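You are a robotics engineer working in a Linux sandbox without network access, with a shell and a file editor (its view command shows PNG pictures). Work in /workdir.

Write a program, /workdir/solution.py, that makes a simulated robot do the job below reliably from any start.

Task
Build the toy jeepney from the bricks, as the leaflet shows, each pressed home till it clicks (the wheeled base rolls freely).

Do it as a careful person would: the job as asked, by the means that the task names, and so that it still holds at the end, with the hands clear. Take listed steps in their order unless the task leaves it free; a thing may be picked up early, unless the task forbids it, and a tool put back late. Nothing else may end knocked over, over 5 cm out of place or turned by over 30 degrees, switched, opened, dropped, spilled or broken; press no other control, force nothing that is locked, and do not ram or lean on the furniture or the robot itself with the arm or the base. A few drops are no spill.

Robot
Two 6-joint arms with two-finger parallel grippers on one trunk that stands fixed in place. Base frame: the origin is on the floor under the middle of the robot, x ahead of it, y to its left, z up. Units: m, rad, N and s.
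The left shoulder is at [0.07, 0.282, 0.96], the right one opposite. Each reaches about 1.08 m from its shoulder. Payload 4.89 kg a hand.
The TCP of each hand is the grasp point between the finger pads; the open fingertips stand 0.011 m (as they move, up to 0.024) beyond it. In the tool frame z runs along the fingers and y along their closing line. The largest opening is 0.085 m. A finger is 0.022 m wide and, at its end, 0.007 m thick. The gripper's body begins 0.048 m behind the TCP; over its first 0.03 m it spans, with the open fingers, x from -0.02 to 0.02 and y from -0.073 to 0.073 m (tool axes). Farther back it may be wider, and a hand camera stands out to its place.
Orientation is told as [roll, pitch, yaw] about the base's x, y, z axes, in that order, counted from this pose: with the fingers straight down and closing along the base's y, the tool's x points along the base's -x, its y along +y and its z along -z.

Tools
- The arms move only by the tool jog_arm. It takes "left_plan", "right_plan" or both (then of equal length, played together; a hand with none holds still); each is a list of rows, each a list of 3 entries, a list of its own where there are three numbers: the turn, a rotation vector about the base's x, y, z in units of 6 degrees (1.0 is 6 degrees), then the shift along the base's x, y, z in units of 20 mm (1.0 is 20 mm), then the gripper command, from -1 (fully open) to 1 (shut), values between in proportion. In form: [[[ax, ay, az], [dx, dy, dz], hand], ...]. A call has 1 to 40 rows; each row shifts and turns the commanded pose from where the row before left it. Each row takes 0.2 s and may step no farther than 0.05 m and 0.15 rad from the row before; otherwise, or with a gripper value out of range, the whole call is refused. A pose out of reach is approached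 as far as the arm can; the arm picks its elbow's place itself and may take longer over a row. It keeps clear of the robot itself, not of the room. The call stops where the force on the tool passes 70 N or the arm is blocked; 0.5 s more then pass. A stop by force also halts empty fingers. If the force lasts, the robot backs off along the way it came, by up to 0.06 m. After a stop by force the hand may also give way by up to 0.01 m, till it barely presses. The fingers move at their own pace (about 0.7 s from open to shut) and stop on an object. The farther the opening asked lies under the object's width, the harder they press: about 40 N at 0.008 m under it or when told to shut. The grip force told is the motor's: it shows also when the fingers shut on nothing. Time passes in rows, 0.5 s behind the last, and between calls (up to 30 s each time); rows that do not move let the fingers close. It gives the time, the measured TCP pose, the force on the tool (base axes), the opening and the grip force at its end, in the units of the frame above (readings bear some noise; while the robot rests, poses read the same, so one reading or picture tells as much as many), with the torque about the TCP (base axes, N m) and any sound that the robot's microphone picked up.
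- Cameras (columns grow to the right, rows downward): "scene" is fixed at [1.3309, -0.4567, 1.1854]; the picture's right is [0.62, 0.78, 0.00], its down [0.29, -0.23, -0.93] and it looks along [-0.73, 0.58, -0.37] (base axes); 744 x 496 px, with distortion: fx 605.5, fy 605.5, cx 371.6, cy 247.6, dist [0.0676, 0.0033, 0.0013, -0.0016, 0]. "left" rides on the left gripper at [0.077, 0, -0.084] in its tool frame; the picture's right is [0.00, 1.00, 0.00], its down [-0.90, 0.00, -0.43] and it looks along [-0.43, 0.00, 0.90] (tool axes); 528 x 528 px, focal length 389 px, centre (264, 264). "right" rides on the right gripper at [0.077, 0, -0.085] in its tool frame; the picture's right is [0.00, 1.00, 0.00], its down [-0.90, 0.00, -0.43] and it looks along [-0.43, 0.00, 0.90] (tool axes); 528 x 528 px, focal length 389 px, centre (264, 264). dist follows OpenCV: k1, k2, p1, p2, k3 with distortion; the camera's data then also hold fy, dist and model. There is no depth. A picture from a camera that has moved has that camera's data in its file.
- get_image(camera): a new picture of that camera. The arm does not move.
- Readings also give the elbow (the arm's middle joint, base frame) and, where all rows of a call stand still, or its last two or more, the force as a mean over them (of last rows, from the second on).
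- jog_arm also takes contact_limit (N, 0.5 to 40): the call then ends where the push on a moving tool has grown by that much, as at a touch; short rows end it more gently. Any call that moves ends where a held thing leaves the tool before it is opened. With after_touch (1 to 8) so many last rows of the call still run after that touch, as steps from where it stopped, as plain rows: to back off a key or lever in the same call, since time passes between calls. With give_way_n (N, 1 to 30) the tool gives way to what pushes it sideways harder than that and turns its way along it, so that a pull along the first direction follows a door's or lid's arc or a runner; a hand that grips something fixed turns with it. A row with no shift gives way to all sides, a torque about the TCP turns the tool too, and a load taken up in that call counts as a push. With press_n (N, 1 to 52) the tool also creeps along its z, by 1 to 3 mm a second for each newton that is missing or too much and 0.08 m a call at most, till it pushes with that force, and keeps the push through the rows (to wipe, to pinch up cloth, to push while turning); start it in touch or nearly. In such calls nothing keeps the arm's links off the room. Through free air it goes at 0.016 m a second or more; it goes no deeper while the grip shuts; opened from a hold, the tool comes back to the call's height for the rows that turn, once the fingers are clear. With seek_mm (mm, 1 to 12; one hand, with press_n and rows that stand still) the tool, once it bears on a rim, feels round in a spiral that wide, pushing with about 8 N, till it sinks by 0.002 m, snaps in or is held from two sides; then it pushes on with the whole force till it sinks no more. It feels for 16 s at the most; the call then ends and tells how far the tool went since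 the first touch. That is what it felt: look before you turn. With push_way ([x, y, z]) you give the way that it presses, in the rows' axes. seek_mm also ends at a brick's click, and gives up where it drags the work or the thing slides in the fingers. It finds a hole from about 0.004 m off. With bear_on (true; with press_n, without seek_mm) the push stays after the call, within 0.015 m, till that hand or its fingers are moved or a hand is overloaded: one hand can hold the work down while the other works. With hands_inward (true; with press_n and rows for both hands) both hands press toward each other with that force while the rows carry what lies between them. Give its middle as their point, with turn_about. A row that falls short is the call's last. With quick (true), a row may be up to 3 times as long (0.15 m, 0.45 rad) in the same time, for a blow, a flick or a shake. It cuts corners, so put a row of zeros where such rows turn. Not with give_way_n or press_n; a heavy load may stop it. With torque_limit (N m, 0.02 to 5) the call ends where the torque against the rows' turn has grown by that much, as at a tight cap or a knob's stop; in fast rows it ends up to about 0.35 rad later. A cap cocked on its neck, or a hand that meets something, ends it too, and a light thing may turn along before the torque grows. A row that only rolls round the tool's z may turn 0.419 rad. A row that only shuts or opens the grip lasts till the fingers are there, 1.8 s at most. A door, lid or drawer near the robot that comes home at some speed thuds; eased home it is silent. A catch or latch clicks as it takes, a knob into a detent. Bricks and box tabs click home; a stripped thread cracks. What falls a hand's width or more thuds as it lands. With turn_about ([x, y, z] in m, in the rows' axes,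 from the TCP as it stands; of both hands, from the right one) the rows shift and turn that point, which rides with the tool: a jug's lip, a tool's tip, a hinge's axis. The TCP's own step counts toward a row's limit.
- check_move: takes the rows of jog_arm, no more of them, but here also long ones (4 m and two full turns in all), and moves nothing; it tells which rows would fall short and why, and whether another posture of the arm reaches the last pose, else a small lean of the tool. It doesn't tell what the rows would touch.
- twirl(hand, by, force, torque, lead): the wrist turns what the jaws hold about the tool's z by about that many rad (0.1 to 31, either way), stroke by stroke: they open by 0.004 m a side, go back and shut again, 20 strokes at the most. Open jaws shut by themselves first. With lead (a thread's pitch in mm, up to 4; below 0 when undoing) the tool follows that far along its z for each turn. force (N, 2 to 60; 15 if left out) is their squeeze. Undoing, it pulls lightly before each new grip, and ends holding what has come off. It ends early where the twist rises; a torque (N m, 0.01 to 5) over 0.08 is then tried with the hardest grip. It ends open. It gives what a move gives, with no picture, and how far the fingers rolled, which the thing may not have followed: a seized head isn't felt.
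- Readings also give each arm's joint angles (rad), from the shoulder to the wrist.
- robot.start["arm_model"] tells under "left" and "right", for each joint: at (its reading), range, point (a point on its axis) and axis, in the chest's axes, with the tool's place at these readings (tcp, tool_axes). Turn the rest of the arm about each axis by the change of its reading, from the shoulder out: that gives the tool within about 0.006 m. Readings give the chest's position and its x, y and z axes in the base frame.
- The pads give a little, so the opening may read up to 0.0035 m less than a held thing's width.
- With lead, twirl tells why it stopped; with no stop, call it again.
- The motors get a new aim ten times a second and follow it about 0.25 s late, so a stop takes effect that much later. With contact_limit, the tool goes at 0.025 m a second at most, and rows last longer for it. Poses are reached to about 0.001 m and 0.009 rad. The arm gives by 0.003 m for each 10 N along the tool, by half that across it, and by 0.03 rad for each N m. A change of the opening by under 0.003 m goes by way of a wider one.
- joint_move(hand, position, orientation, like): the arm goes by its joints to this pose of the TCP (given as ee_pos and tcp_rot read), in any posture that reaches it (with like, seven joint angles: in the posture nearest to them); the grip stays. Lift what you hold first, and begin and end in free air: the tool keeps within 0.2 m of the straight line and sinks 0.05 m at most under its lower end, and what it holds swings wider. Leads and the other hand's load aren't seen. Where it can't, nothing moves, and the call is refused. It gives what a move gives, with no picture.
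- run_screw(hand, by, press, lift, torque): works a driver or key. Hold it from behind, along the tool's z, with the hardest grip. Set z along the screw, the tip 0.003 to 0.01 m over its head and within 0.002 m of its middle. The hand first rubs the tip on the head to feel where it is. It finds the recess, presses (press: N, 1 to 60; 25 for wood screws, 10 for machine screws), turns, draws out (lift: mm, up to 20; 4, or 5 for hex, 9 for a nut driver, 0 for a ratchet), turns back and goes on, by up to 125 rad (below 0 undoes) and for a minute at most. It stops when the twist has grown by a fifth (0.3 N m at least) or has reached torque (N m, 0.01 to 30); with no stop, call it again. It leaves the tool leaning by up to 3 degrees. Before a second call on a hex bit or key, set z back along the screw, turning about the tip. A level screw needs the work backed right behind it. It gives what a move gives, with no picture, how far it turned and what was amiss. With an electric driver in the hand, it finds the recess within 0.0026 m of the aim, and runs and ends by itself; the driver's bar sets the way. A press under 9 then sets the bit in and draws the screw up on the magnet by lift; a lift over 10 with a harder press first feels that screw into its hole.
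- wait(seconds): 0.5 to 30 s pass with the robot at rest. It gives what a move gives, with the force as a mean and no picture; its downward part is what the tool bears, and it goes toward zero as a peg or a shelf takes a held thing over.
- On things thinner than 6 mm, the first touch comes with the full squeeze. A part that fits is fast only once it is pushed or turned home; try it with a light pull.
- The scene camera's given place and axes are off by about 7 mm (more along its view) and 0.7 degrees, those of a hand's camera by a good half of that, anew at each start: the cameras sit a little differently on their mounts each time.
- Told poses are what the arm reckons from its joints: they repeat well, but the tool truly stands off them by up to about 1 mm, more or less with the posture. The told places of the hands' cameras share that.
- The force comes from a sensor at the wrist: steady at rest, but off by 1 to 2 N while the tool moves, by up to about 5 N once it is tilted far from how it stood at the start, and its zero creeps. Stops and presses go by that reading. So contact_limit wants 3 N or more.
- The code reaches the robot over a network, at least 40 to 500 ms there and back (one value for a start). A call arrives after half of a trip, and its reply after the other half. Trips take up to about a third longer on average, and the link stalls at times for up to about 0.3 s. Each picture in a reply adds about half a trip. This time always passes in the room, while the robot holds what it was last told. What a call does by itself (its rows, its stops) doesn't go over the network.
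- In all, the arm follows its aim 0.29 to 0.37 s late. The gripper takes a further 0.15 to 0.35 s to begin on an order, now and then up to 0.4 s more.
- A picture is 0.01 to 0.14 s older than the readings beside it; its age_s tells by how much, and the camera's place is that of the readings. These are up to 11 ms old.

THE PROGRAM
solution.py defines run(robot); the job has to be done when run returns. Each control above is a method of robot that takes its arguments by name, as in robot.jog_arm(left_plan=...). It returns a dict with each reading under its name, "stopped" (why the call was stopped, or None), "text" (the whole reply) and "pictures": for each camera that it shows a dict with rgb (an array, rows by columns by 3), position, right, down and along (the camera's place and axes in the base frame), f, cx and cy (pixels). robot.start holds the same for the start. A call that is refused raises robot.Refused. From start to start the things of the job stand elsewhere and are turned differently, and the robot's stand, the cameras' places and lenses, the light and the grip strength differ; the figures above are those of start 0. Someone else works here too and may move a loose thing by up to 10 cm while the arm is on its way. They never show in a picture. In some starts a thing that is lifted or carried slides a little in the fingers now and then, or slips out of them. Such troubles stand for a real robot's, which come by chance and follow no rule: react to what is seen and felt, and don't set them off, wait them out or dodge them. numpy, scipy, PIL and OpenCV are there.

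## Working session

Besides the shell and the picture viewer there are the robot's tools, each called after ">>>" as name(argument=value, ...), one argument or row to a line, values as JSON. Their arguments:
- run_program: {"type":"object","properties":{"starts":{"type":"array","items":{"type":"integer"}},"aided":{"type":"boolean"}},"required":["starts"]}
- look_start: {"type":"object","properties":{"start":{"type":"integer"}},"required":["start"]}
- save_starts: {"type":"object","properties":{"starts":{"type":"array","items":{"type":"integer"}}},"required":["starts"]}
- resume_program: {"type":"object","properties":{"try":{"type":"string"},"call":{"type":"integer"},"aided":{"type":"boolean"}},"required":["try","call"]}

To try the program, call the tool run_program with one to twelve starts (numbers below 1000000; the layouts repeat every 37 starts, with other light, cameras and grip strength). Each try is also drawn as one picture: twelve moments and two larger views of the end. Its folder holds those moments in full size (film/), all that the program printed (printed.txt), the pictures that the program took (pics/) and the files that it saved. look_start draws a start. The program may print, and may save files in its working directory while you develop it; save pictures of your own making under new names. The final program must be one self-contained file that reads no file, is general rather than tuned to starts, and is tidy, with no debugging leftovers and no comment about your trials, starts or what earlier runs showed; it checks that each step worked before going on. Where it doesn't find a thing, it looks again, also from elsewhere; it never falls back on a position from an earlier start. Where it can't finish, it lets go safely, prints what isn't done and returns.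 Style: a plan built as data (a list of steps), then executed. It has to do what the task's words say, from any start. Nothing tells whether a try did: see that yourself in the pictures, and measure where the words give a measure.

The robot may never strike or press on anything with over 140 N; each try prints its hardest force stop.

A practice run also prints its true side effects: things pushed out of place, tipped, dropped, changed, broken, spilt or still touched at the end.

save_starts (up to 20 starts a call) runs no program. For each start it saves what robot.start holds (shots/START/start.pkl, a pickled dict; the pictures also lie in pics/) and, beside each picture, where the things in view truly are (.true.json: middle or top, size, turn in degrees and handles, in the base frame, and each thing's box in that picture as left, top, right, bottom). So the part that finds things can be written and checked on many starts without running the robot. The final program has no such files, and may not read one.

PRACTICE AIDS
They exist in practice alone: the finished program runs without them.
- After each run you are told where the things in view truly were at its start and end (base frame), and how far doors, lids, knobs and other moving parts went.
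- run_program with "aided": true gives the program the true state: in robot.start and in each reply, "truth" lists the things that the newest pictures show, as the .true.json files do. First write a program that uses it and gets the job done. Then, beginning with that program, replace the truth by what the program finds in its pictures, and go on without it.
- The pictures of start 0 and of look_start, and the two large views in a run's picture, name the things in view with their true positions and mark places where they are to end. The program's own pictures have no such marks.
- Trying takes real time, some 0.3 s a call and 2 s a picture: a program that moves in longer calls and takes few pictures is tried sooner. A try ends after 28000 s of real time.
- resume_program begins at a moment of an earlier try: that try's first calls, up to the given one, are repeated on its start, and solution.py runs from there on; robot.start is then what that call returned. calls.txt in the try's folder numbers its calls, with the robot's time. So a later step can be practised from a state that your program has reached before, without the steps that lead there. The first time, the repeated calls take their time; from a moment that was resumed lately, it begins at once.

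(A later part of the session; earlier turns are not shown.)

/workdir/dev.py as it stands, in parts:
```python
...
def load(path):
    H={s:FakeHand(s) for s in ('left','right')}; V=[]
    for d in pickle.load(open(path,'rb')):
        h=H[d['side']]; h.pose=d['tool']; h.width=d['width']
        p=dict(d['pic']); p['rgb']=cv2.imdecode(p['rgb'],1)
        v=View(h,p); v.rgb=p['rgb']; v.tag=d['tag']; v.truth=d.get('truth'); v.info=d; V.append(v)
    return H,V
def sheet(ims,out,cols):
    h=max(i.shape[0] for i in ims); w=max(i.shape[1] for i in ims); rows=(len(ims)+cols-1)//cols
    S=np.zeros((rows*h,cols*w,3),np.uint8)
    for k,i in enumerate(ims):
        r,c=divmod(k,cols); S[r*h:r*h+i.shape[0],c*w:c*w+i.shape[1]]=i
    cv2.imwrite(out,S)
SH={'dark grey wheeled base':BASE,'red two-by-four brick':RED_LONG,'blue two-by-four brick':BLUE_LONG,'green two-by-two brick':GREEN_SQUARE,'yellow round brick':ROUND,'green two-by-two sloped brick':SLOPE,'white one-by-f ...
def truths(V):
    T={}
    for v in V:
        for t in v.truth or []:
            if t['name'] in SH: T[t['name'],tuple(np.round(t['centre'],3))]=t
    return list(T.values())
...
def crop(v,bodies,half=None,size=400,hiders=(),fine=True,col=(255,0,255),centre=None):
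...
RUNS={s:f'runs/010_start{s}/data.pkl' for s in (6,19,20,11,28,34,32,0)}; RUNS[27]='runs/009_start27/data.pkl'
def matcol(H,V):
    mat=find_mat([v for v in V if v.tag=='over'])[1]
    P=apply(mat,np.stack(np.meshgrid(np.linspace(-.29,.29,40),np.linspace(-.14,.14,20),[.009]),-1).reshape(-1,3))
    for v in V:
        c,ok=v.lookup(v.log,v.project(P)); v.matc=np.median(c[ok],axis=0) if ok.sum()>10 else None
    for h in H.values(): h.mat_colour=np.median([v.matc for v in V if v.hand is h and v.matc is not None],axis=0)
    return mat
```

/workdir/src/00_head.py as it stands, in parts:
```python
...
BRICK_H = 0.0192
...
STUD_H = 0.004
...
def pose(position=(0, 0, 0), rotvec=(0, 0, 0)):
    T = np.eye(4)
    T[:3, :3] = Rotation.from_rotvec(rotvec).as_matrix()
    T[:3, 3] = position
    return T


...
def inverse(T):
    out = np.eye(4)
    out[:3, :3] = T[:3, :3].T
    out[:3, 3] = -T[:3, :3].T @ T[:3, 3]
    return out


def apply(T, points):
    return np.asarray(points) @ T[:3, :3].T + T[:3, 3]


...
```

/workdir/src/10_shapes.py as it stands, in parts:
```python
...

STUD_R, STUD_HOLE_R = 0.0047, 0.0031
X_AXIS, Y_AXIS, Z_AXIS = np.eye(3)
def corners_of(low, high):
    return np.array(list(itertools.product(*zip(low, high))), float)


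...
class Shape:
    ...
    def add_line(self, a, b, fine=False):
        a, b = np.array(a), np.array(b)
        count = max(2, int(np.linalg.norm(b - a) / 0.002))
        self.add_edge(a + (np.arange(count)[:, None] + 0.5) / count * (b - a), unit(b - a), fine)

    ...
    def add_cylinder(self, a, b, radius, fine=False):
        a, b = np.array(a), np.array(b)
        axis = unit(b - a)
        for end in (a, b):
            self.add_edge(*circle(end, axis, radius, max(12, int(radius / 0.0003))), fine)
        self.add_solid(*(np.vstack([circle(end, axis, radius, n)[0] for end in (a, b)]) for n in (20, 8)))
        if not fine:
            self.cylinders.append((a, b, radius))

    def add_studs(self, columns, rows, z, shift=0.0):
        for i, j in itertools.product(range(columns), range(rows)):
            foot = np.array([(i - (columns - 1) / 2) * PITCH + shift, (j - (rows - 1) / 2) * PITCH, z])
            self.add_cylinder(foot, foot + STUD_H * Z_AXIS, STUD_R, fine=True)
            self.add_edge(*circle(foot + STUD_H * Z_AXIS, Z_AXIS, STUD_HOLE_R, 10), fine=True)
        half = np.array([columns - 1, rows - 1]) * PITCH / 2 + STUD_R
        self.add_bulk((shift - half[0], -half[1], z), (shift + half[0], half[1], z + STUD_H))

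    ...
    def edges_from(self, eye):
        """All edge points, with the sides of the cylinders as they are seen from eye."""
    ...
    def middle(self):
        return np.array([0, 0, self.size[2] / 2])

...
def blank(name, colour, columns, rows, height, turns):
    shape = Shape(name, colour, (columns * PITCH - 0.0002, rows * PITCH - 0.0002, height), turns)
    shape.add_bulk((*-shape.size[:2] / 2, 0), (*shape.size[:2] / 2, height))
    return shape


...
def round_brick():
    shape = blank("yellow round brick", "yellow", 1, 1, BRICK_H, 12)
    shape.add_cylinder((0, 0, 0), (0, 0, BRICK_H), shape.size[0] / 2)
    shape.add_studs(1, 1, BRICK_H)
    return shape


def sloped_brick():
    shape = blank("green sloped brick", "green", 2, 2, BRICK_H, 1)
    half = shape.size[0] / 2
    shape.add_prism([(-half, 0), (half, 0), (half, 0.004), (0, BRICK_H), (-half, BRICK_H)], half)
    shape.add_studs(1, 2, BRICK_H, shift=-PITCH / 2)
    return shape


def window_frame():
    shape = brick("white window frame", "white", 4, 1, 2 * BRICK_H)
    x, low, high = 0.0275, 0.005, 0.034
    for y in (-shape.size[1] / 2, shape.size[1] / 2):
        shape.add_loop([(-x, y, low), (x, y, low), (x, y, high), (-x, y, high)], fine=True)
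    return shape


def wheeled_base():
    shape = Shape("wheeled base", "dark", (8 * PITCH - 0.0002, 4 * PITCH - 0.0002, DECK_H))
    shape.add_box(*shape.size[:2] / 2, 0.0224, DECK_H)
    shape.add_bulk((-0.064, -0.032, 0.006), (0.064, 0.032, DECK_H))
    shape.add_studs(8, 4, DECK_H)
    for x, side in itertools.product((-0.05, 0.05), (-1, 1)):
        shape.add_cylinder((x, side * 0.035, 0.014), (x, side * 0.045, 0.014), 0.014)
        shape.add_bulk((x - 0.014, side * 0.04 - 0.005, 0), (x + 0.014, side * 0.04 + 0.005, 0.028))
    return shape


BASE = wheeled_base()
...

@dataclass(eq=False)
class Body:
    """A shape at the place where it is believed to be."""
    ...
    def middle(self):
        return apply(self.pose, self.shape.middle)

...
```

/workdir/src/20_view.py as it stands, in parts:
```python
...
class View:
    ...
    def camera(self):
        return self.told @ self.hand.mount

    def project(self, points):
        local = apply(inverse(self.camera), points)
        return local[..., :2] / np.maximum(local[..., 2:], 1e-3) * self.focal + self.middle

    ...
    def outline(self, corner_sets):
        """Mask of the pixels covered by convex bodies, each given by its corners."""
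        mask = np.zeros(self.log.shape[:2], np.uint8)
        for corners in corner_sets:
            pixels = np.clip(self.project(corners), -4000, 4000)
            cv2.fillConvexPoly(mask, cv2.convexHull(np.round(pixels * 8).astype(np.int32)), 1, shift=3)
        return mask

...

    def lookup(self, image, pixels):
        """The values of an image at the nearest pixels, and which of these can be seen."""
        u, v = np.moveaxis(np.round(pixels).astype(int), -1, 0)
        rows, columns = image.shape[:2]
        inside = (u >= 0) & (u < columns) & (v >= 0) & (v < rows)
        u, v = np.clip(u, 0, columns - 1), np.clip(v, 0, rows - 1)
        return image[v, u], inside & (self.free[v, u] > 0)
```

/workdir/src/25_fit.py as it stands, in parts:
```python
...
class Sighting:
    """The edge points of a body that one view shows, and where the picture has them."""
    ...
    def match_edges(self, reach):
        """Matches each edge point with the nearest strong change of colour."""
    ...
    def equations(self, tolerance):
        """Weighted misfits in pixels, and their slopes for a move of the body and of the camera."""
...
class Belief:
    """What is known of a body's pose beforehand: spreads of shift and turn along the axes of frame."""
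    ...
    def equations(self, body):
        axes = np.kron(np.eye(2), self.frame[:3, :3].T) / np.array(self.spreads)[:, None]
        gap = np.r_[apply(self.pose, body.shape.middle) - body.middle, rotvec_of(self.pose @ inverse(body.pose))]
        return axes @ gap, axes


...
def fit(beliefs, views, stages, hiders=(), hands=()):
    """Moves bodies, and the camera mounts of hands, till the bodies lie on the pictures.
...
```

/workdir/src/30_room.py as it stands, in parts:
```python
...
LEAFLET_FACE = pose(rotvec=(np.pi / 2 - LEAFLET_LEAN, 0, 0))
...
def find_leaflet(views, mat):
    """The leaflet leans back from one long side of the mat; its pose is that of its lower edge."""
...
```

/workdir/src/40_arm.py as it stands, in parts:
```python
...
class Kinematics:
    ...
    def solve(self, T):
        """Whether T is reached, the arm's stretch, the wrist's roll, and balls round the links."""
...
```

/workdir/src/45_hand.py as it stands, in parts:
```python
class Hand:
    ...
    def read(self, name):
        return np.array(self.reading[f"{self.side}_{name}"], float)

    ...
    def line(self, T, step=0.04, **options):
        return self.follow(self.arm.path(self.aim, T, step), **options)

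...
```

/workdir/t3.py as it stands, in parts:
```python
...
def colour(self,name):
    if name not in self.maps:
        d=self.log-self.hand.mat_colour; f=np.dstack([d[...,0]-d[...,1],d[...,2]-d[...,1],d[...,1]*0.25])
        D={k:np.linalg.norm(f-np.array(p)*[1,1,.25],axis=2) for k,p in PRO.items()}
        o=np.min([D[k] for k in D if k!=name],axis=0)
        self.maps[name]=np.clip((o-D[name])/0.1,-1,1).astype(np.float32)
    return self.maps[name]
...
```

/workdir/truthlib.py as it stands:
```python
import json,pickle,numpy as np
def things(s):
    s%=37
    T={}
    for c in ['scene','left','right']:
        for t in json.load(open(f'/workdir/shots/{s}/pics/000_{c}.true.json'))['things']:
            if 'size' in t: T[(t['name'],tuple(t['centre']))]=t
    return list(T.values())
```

```bash
cd /workdir && cat >> dev.py <<'EOF'
SN={s.name:s for s in SH.values()}
def loadcal(s):
    H,V=load(RUNS[s]); m,B,mat=pickle.load(open('cal.pkl','rb'))[s]
    for k in H: H[k].mount=m[k]
    matcol(H,V)
    return H,V,[Body(SN[n],p) for n,p in B],mat
def target_of(v,B):
    if not v.tag.startswith('close'): return [b for b in B if b.shape is BASE and v.tag=='calib']
    p=np.array(v.tag.split()[-2:],float)
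    return [b for b in B if np.linalg.norm(b.middle[:2]-p)<0.01]
EOF
cat > t4.py <<'EOF'
exec(open('dev.py').read())
H,V,B,mat=loadcal(27)
ims=[]
for i in (11,37,24,25,28,29,14,43,16,20,40,18):
    v=V[i]; b=target_of(v,B)
    if b: ims.append(crop(v,b,size=480,hiders=B))
sheet(ims,'viz/a.png',4)
EOF
python3 t4.py
```

```text
(no output)
```

View /workdir/viz/a.png

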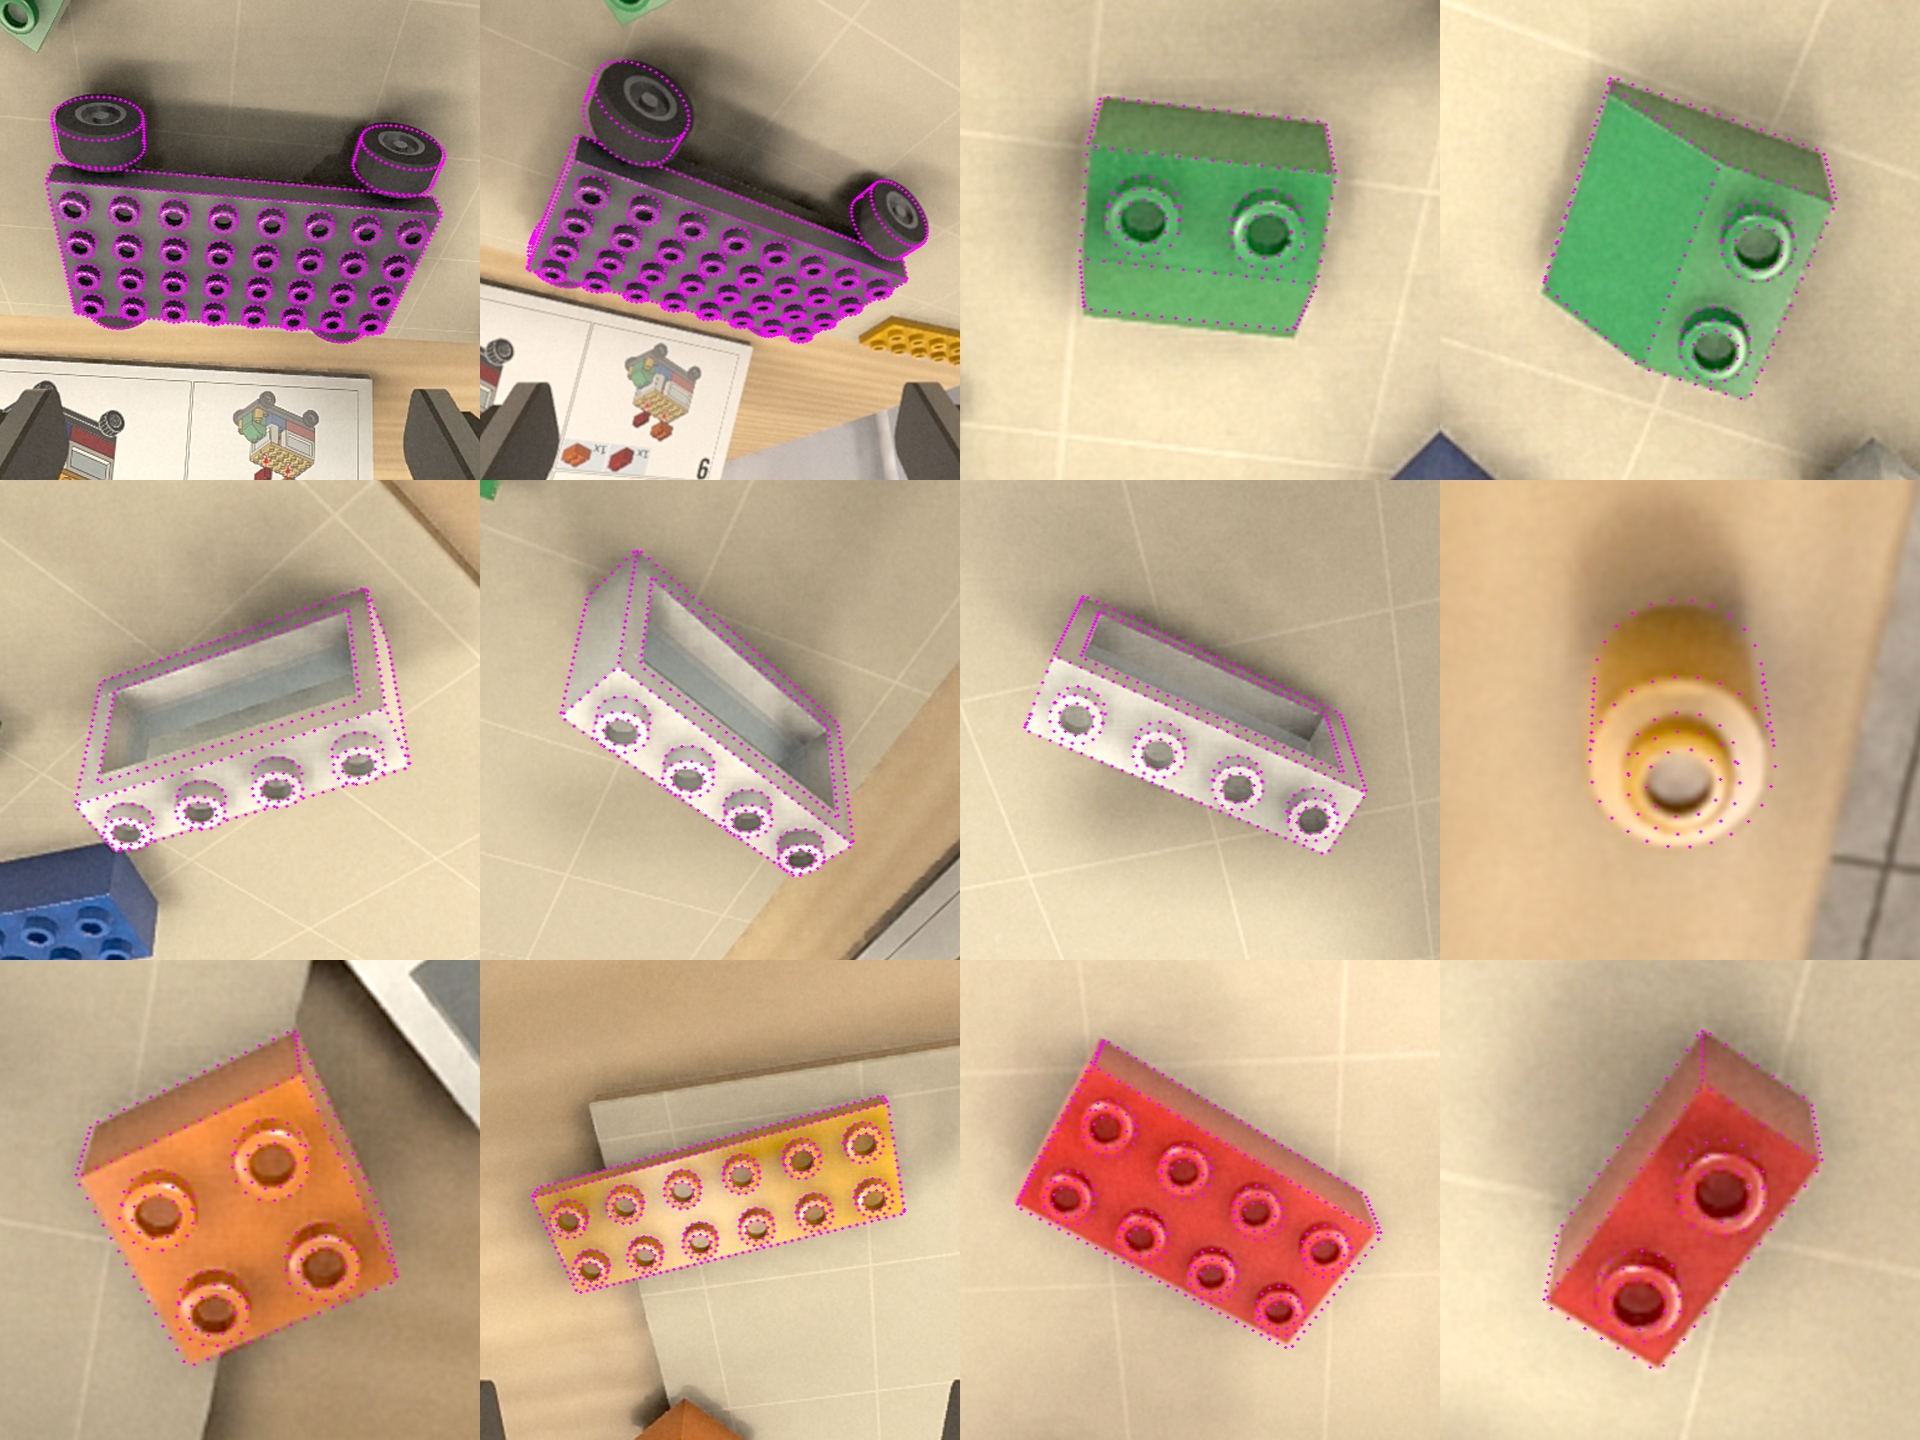

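```bash
cd /workdir && cat > t5.py <<'EOF'
exec(open('dev.py').read())
src=open('src/10_shapes.py').read().split('@dataclass')[0]
src=src.replace('STUD_R, STUD_HOLE_R = 0.0047, 0.0031','STUD_R, STUD_HOLE_R, STUD_H = P["sr"],P["hr"],P["sh"]')
src=src.replace('- 0.0002','- P["gap"]').replace('(half, 0.004)','(half, P["lip"])').replace('(0, BRICK_H), (-half','(P["sx"], BRICK_H), (-half')
src=src.replace('0.0275, 0.005, 0.034','P["wx"],P["wl"],P["wh"]').replace('shape.size[0] / 2)\n    shape.add_studs(1, 1','P["rr"])\n    shape.add_studs(1, 1')
src=src.replace('0.0224','P["deck"]').replace('(x, side * 0.035, 0.014), (x, side * 0.045, 0.014), 0.014','(np.sign(x)*P["ax"], side * P["y0"], P["az"]), (np.sign(x)*P["ax"], side * P["y1"], P["az"]), P["wr"]')
src=src.replace('int(np.linalg.norm(b - a) / 0.002)','int(np.linalg.norm(b - a) / 0.002+0.371)').replace('int(radius / 0.0003)','int(radius / 0.0003+0.13)')
P=dict(sr=.0047,hr=.0031,sh=.004,gap=.0002,lip=.004,sx=0.,wx=.0275,wl=.0064,wh=.033,rr=.0077,deck=.0256,ax=.05,y0=.035,y1=.045,az=.014,wr=.014)
def build(P):
    g=dict(globals()); g['P']=P; exec(src,g)
    return {s.name:s for s in g.values() if isinstance(s,g['Shape'])}
D=[]
for s in (27,0,19,32):
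    H,V,B,mat=loadcal(s)
    for v in V:
        for b in target_of(v,B): D.append((v,b,B))
for it,reach in enumerate((.0015,.001,.0007,.0007)):
    S=build(P); SP={k:build({**P,k:P[k]+1e-6}) for k in P}
    A=np.eye(len(P))*1e4; g=np.zeros(len(P))
    for v,b0,B in D:
        b=Body(S[b0.shape.name],b0.pose.copy()); hid=[o for o in B if o is not b0]
        bel=Belief(b0.pose,(.0005,.0005,.0003,.005,.005,.01))
        fit({b:bel},[v],[('edges',.0007)],hid)
        seen=Sighting(b,v,hid); px=max(reach*seen.scale,1)
        if not seen.match_edges(px): continue
        eye=apply(inverse(b.pose),v.camera[:3,3]); allp=b.shape.edges_from(eye)[0]
        idx=np.argmin(np.linalg.norm(seen.points[:,None]-allp[None],axis=2),axis=1)
        r,J,_=seen.equations(.5*px)
        mis=np.sum((seen.targets-seen.pixels)*seen.normals,1); w=np.sqrt(seen.weights/(1+(mis/(.5*px))**2)**2)/(1.5*px)
        JP=np.array([np.sum((v.project(apply(b.pose,SP[k][b.shape.name].edges_from(eye)[0][idx]))-seen.pixels)*seen.normals,1)/1e-6*w for k in P]).T
        rb,Jb=bel.equations(b); r=np.r_[r,rb]; J=np.r_[J,Jb]; JP=np.r_[JP,np.zeros((6,len(P)))]
        JP=JP-J@np.linalg.lstsq(J,JP,rcond=None)[0]
        A+=JP.T@JP; g+=JP.T@r
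    d=np.linalg.solve(A,g)*1.3
    for k,x in zip(P,d): P[k]+=x
    print({k:round(float(x)*1000,2) for k,x in P.items()})
EOF
python3 t5.py
```

```text
{'sr': 4.53, 'hr': 2.86, 'sh': 3.94, 'gap': 0.53, 'lip': 5.93, 'sx': -0.12, 'wx': 26.97, 'wl': 5.8, 'wh': 31.9, 'rr': 7.62, 'deck': 24.65, 'ax': 49.11, 'y0': 34.5, 'y1': 45.44, 'az': 14.13, 'wr': 14.06}
{'sr': 4.56, 'hr': 2.86, 'sh': 4.03, 'gap': 0.53, 'lip': 6.83, 'sx': -0.1, 'wx': 27.02, 'wl': 5.92, 'wh': 32.08, 'rr': 7.61, 'deck': 24.14, 'ax': 49.09, 'y0': 34.28, 'y1': 45.7, 'az': 14.15, 'wr': 13.98}
{'sr': 4.58, 'hr': 2.85, 'sh': 4.07, 'gap': 0.53, 'lip': 6.74, 'sx': -0.09, 'wx': 27.03, 'wl': 5.95, 'wh': 32.07, 'rr': 7.61, 'deck': 23.7, 'ax': 49.08, 'y0': 34.14, 'y1': 45.86, 'az': 14.12, 'wr': 13.95}
{'sr': 4.59, 'hr': 2.85, 'sh': 4.07, 'gap': 0.53, 'lip': 6.74, 'sx': -0.09, 'wx': 27.03, 'wl': 5.95, 'wh': 32.07, 'rr': 7.6, 'deck': 23.1, 'ax': 49.09, 'y0': 34.03, 'y1': 46.0, 'az': 14.06, 'wr': 13.94}
```

```bash
cd /workdir && python3 - <<'EOF'
s=open('src/10_shapes.py').read()
s=s.replace('STUD_R, STUD_HOLE_R = 0.0047, 0.0031','STUD_R, STUD_HOLE_R = 0.0046, 0.00285\nPLAY = 0.0005')
s=s.replace('- 0.0002','- PLAY').replace('(half, 0.004)','(half, 0.0066)').replace('0.0275, 0.005, 0.034','0.027, 0.006, 0.032')
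s=s.replace('shape.size[0] / 2)\n    shape.add_studs(1, 1','0.0076)\n    shape.add_studs(1, 1')
s=s.replace('(-0.05, 0.05), (-1, 1)','(-0.049, 0.049), (-1, 1)').replace('(x, side * 0.035, 0.014), (x, side * 0.045, 0.014)','(x, side * 0.034, 0.014), (x, side * 0.046, 0.014)').replace('side * 0.04 - 0.005, 0), (x + 0.014, side * 0.04 + 0.005','side * 0.04 - 0.006, 0), (x + 0.014, side * 0.04 + 0.006')
open('src/10_shapes.py','w').write(s)
EOF
python3 t3.py | grep err
cat > t6.py <<'EOF'
exec(open('dev.py').read())
rng=np.random.default_rng(0); R=[]
for s in RUNS:
    H,V,B,mat=loadcal(s); T=[t for t in truths(V) if t['tilt']!=0]
    lf=find_leaflet([v for v in V if v.tag=='over'],mat)[1]
    for vi,v in enumerate(V):
        lab=np.full(v.log.shape[:2],-1); names=['mat','wood','dark','red','blue','green','yellow','white','orange']
        m=v.outline([apply(mat,corners_of((-.3,-.15,.009),(.3,.15,.009)))])
        m2=v.outline([apply(mat,corners_of((-.33,-.0,0),(.35,.175,0)))])&~cv2.dilate(v.outline([apply(mat,corners_of((-.318,-.168,0),(.318,.168,.009)))]),np.ones((3,3)))
        lab[m>0]=0; lab[m2>0]=1
        lab[cv2.dilate(v.outline([apply(lf@LEAFLET_FACE,corners_of((-.22,-.01,0),(.22,.31,0)))]),np.ones((9,9)))>0]=-1
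        for b in sorted(B,key=lambda b:-np.linalg.norm(b.middle-v.camera[:3,3])):
            if apply(inverse(v.camera),b.middle)[2]<0.05: continue
            o=v.outline([apply(b.pose,c) for c in b.shape.solids])
            lab[cv2.dilate(o,np.ones((7,7)))>0]=-1; lab[cv2.erode(o,np.ones((5,5)))>0]=names.index(b.shape.colour)
        for t in T:
            c=np.array(t['centre']); h=max(t['size'])*.6
            if apply(inverse(v.camera),c)[2]>0.05: lab[v.outline([corners_of(c-h,c+h)])>0]=-1
        lab[v.free==0]=-1
        for k in range(9):
            px=v.smooth[lab==k]
            if len(px)>20:
                px=px[rng.choice(len(px),min(len(px),300),replace=False)]
                R.append(np.c_[px,np.tile(v.hand.mat_colour,(len(px),1)),np.tile(v.matc if v.matc is not None else v.hand.mat_colour,(len(px),1)),np.tile([k,s,vi,v.hand.side=='left'],(len(px),1))])
np.save('px.npy',np.vstack(R).astype(np.float32))
EOF
python3 t6.py; cat > t7.py <<'EOF'
import numpy as np,cv2
X=np.load('px.npy'); L=np.log(X[:,:3]+6)-X[:,3:6]; k=X[:,9].astype(int)
col=np.array([(150,200,200),(40,90,160),(255,0,255),(0,0,255),(255,60,0),(0,200,0),(0,255,255),(255,255,255),(0,140,255)])
def plot(x,y,xr,yr,n=900):
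    im=np.zeros((n,n,3),np.uint8); i=np.random.permutation(len(x))[:150000]
    u=np.clip((x[i]-xr[0])/(xr[1]-xr[0])*n,0,n-1).astype(int); v=np.clip((yr[1]-y[i])/(yr[1]-yr[0])*n,0,n-1).astype(int)
    for t in np.arange(-3,3,.25):
        cv2.line(im,(int((t-xr[0])/(xr[1]-xr[0])*n),0),(int((t-xr[0])/(xr[1]-xr[0])*n),n),(90,90,90) if abs(t)<.01 else (40,40,40)); cv2.line(im,(0,int((yr[1]-t)/(yr[1]-yr[0])*n)),(n,int((yr[1]-t)/(yr[1]-yr[0])*n)),(90,90,90) if abs(t)<.01 else (40,40,40))
    im[v,u]=col[k[i]]; return im
a=L[:,0]-L[:,1]; b=L[:,2]-L[:,1]
cv2.imwrite('viz/a.png',np.hstack([plot(a,b,(-1,1.25),(-1.25,1)),plot(b-a,L.mean(1),(-1.5,1),(-1.75,.75))]))
EOF
python3 t7.py
```

```text
  err mean [ 0.254  0.338 -0.01 ] std [0.141 0.161 0.231]
  err mean [0.034 0.351 0.209] std [0.358 0.272 0.239]
  err mean [-0.053 -0.264 -0.14 ] std [0.261 0.6   0.159]
  err mean [-0.313  0.366 -0.035] std [0.287 0.307 0.482]
  err mean [-0.092 -0.443 -0.107] std [0.149 0.119 0.254]
  err mean [-0.247 -0.144  0.035] std [0.748 0.307 0.282]
  err mean [-0.313 -0.483 -0.051] std [0.331 0.14  0.208]
  err mean [0.285 0.281 0.055] std [0.122 0.119 0.252]
  err mean [ 0.399 -0.27  -0.073] std [0.394 0.299 0.219]
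```

View /workdir/viz/a.png

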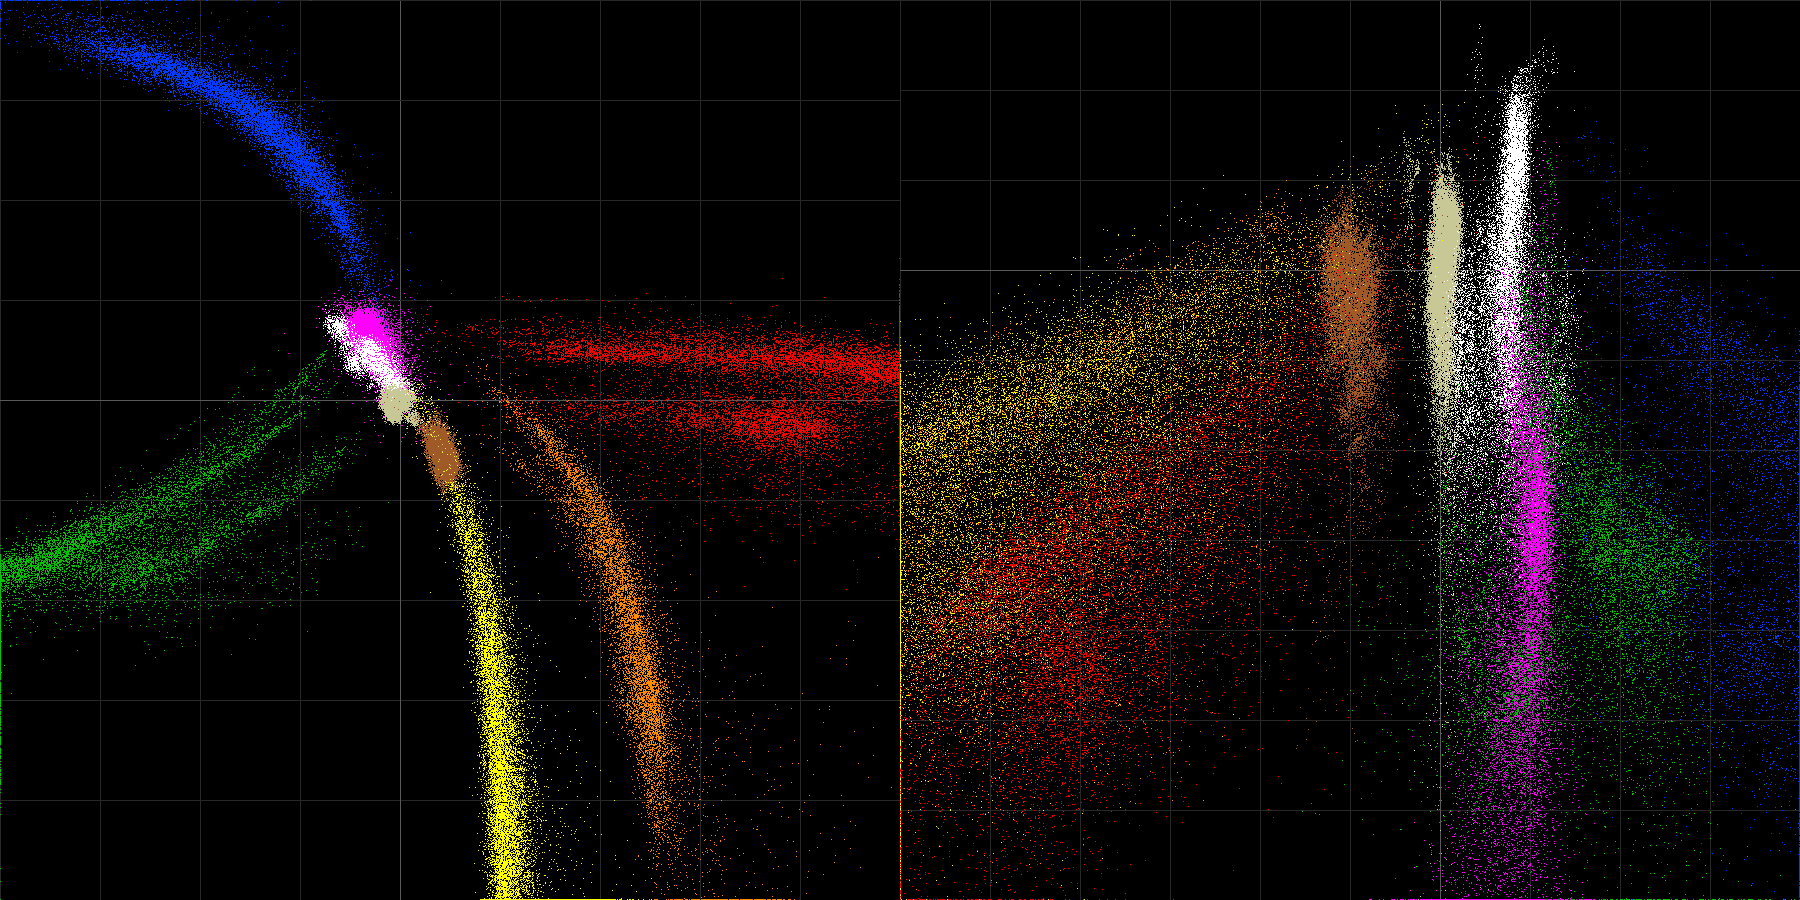

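```bash
cd /workdir && cat > src/18_colour.py <<'EOF'
# ---------------------------------------------------------------- colours

# Where each colour lies in the plane of (log red/green, log blue/green), the mat being at (0, 0).
# Shade leaves these ratios alone; gloss draws them toward grey along the given line.
COLOUR_LINES = {
    "ground": [(0.0, 0.0), (0.09, -0.09), (0.12, -0.19)],
    "grey": [(-0.06, 0.10), (-0.11, 0.21)],
    "red": [(0.35, 0.08), (1.0, 0.02), (2.5, -0.05)],
    "orange": [(0.33, -0.11), (0.50, -0.33), (0.62, -0.80), (0.70, -2.5)],
    "yellow": [(0.17, -0.33), (0.24, -0.70), (0.28, -2.5)],
    "green": [(-0.30, -0.04), (-0.70, -0.33), (-2.5, -0.80)],
    "blue": [(-0.12, 0.42), (-0.30, 0.68), (-0.80, 0.92), (-2.5, 1.1)],
}
COLOUR_STEP, COLOUR_RANGE = 0.01, 2.5


def colour_tables():
    """For each colour, a table from 1 (clearly this colour) to -1 (clearly another)."""
    cells, distance = round(2 * COLOUR_RANGE / COLOUR_STEP), {}
    for name, line in COLOUR_LINES.items():
        image = np.ones((cells, cells), np.uint8)
        cv2.polylines(image, [np.round(np.add(line, COLOUR_RANGE) / COLOUR_STEP).astype(np.int32)], False, 0)
        distance[name] = ndimage.distance_transform_edt(image).astype(np.float32) * COLOUR_STEP
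    return {name: np.clip((np.min([d for other, d in distance.items() if other != name], axis=0) - own) / 0.07, -1, 1)
            for name, own in distance.items()}


COLOUR_TABLES = colour_tables()


EOF
python3 - <<'EOF'
s=open('src/20_view.py').read()
s=s.replace('''    def lookup(self''','''    def colour(self, name):
        """How clearly each pixel is of the named colour, from 1 to -1."""
        if name not in self.maps:
            relative = self.log - self.hand.mat_colour
            if name in COLOUR_TABLES:
                cells = (relative[..., ::2] - relative[..., 1:2] + COLOUR_RANGE) / COLOUR_STEP
                self.maps[name] = cv2.remap(COLOUR_TABLES[name], cells.astype(np.float32), None, cv2.INTER_LINEAR,
                                            borderMode=cv2.BORDER_REPLICATE)
            else:
                lightness = relative.mean(axis=2)
                margin = lightness + 0.65 if name == "white" else 0.15 - lightness
                self.maps[name] = np.minimum(self.colour("grey"), np.clip(margin / 0.15, -1, 1)).astype(np.float32)
        return self.maps[name]

    def lookup(self''')
open('src/20_view.py','w').write(s)
EOF
cat >> dev.py <<'EOF'
PAL=dict(red=(0,0,255),orange=(0,140,255),yellow=(0,255,255),green=(0,200,0),blue=(255,60,0),white=(255,255,255),dark=(200,0,200))
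def labels(v):
    im=(v.rgb[...,::-1]*0.35).astype(np.float32)
    for k in ('dark','white','red','orange','yellow','green','blue'):
        w=np.clip(v.colour(k),0,1)[...,None]; im=im*(1-w)+w*np.array(PAL[k])
    im[(v.colour('dark')>0)&(v.colour('white')>0)]=(255,170,255)
    im[v.free==0]*=.3
    return im.astype(np.uint8)
EOF
cat > t8.py <<'EOF'
exec(open('dev.py').read())
ims=[]
for s,I in ((6,(4,5)),(19,(5,31)),(28,(4,5))):
    H,V,B,mat=loadcal(s)
    for i in I: ims+=[cv2.resize(x,(440,440)) for x in (V[i].rgb[...,::-1],labels(V[i]))]
sheet(ims,'viz/a.png',4)
EOF
python3 t8.py
```

```text
(no output)
```

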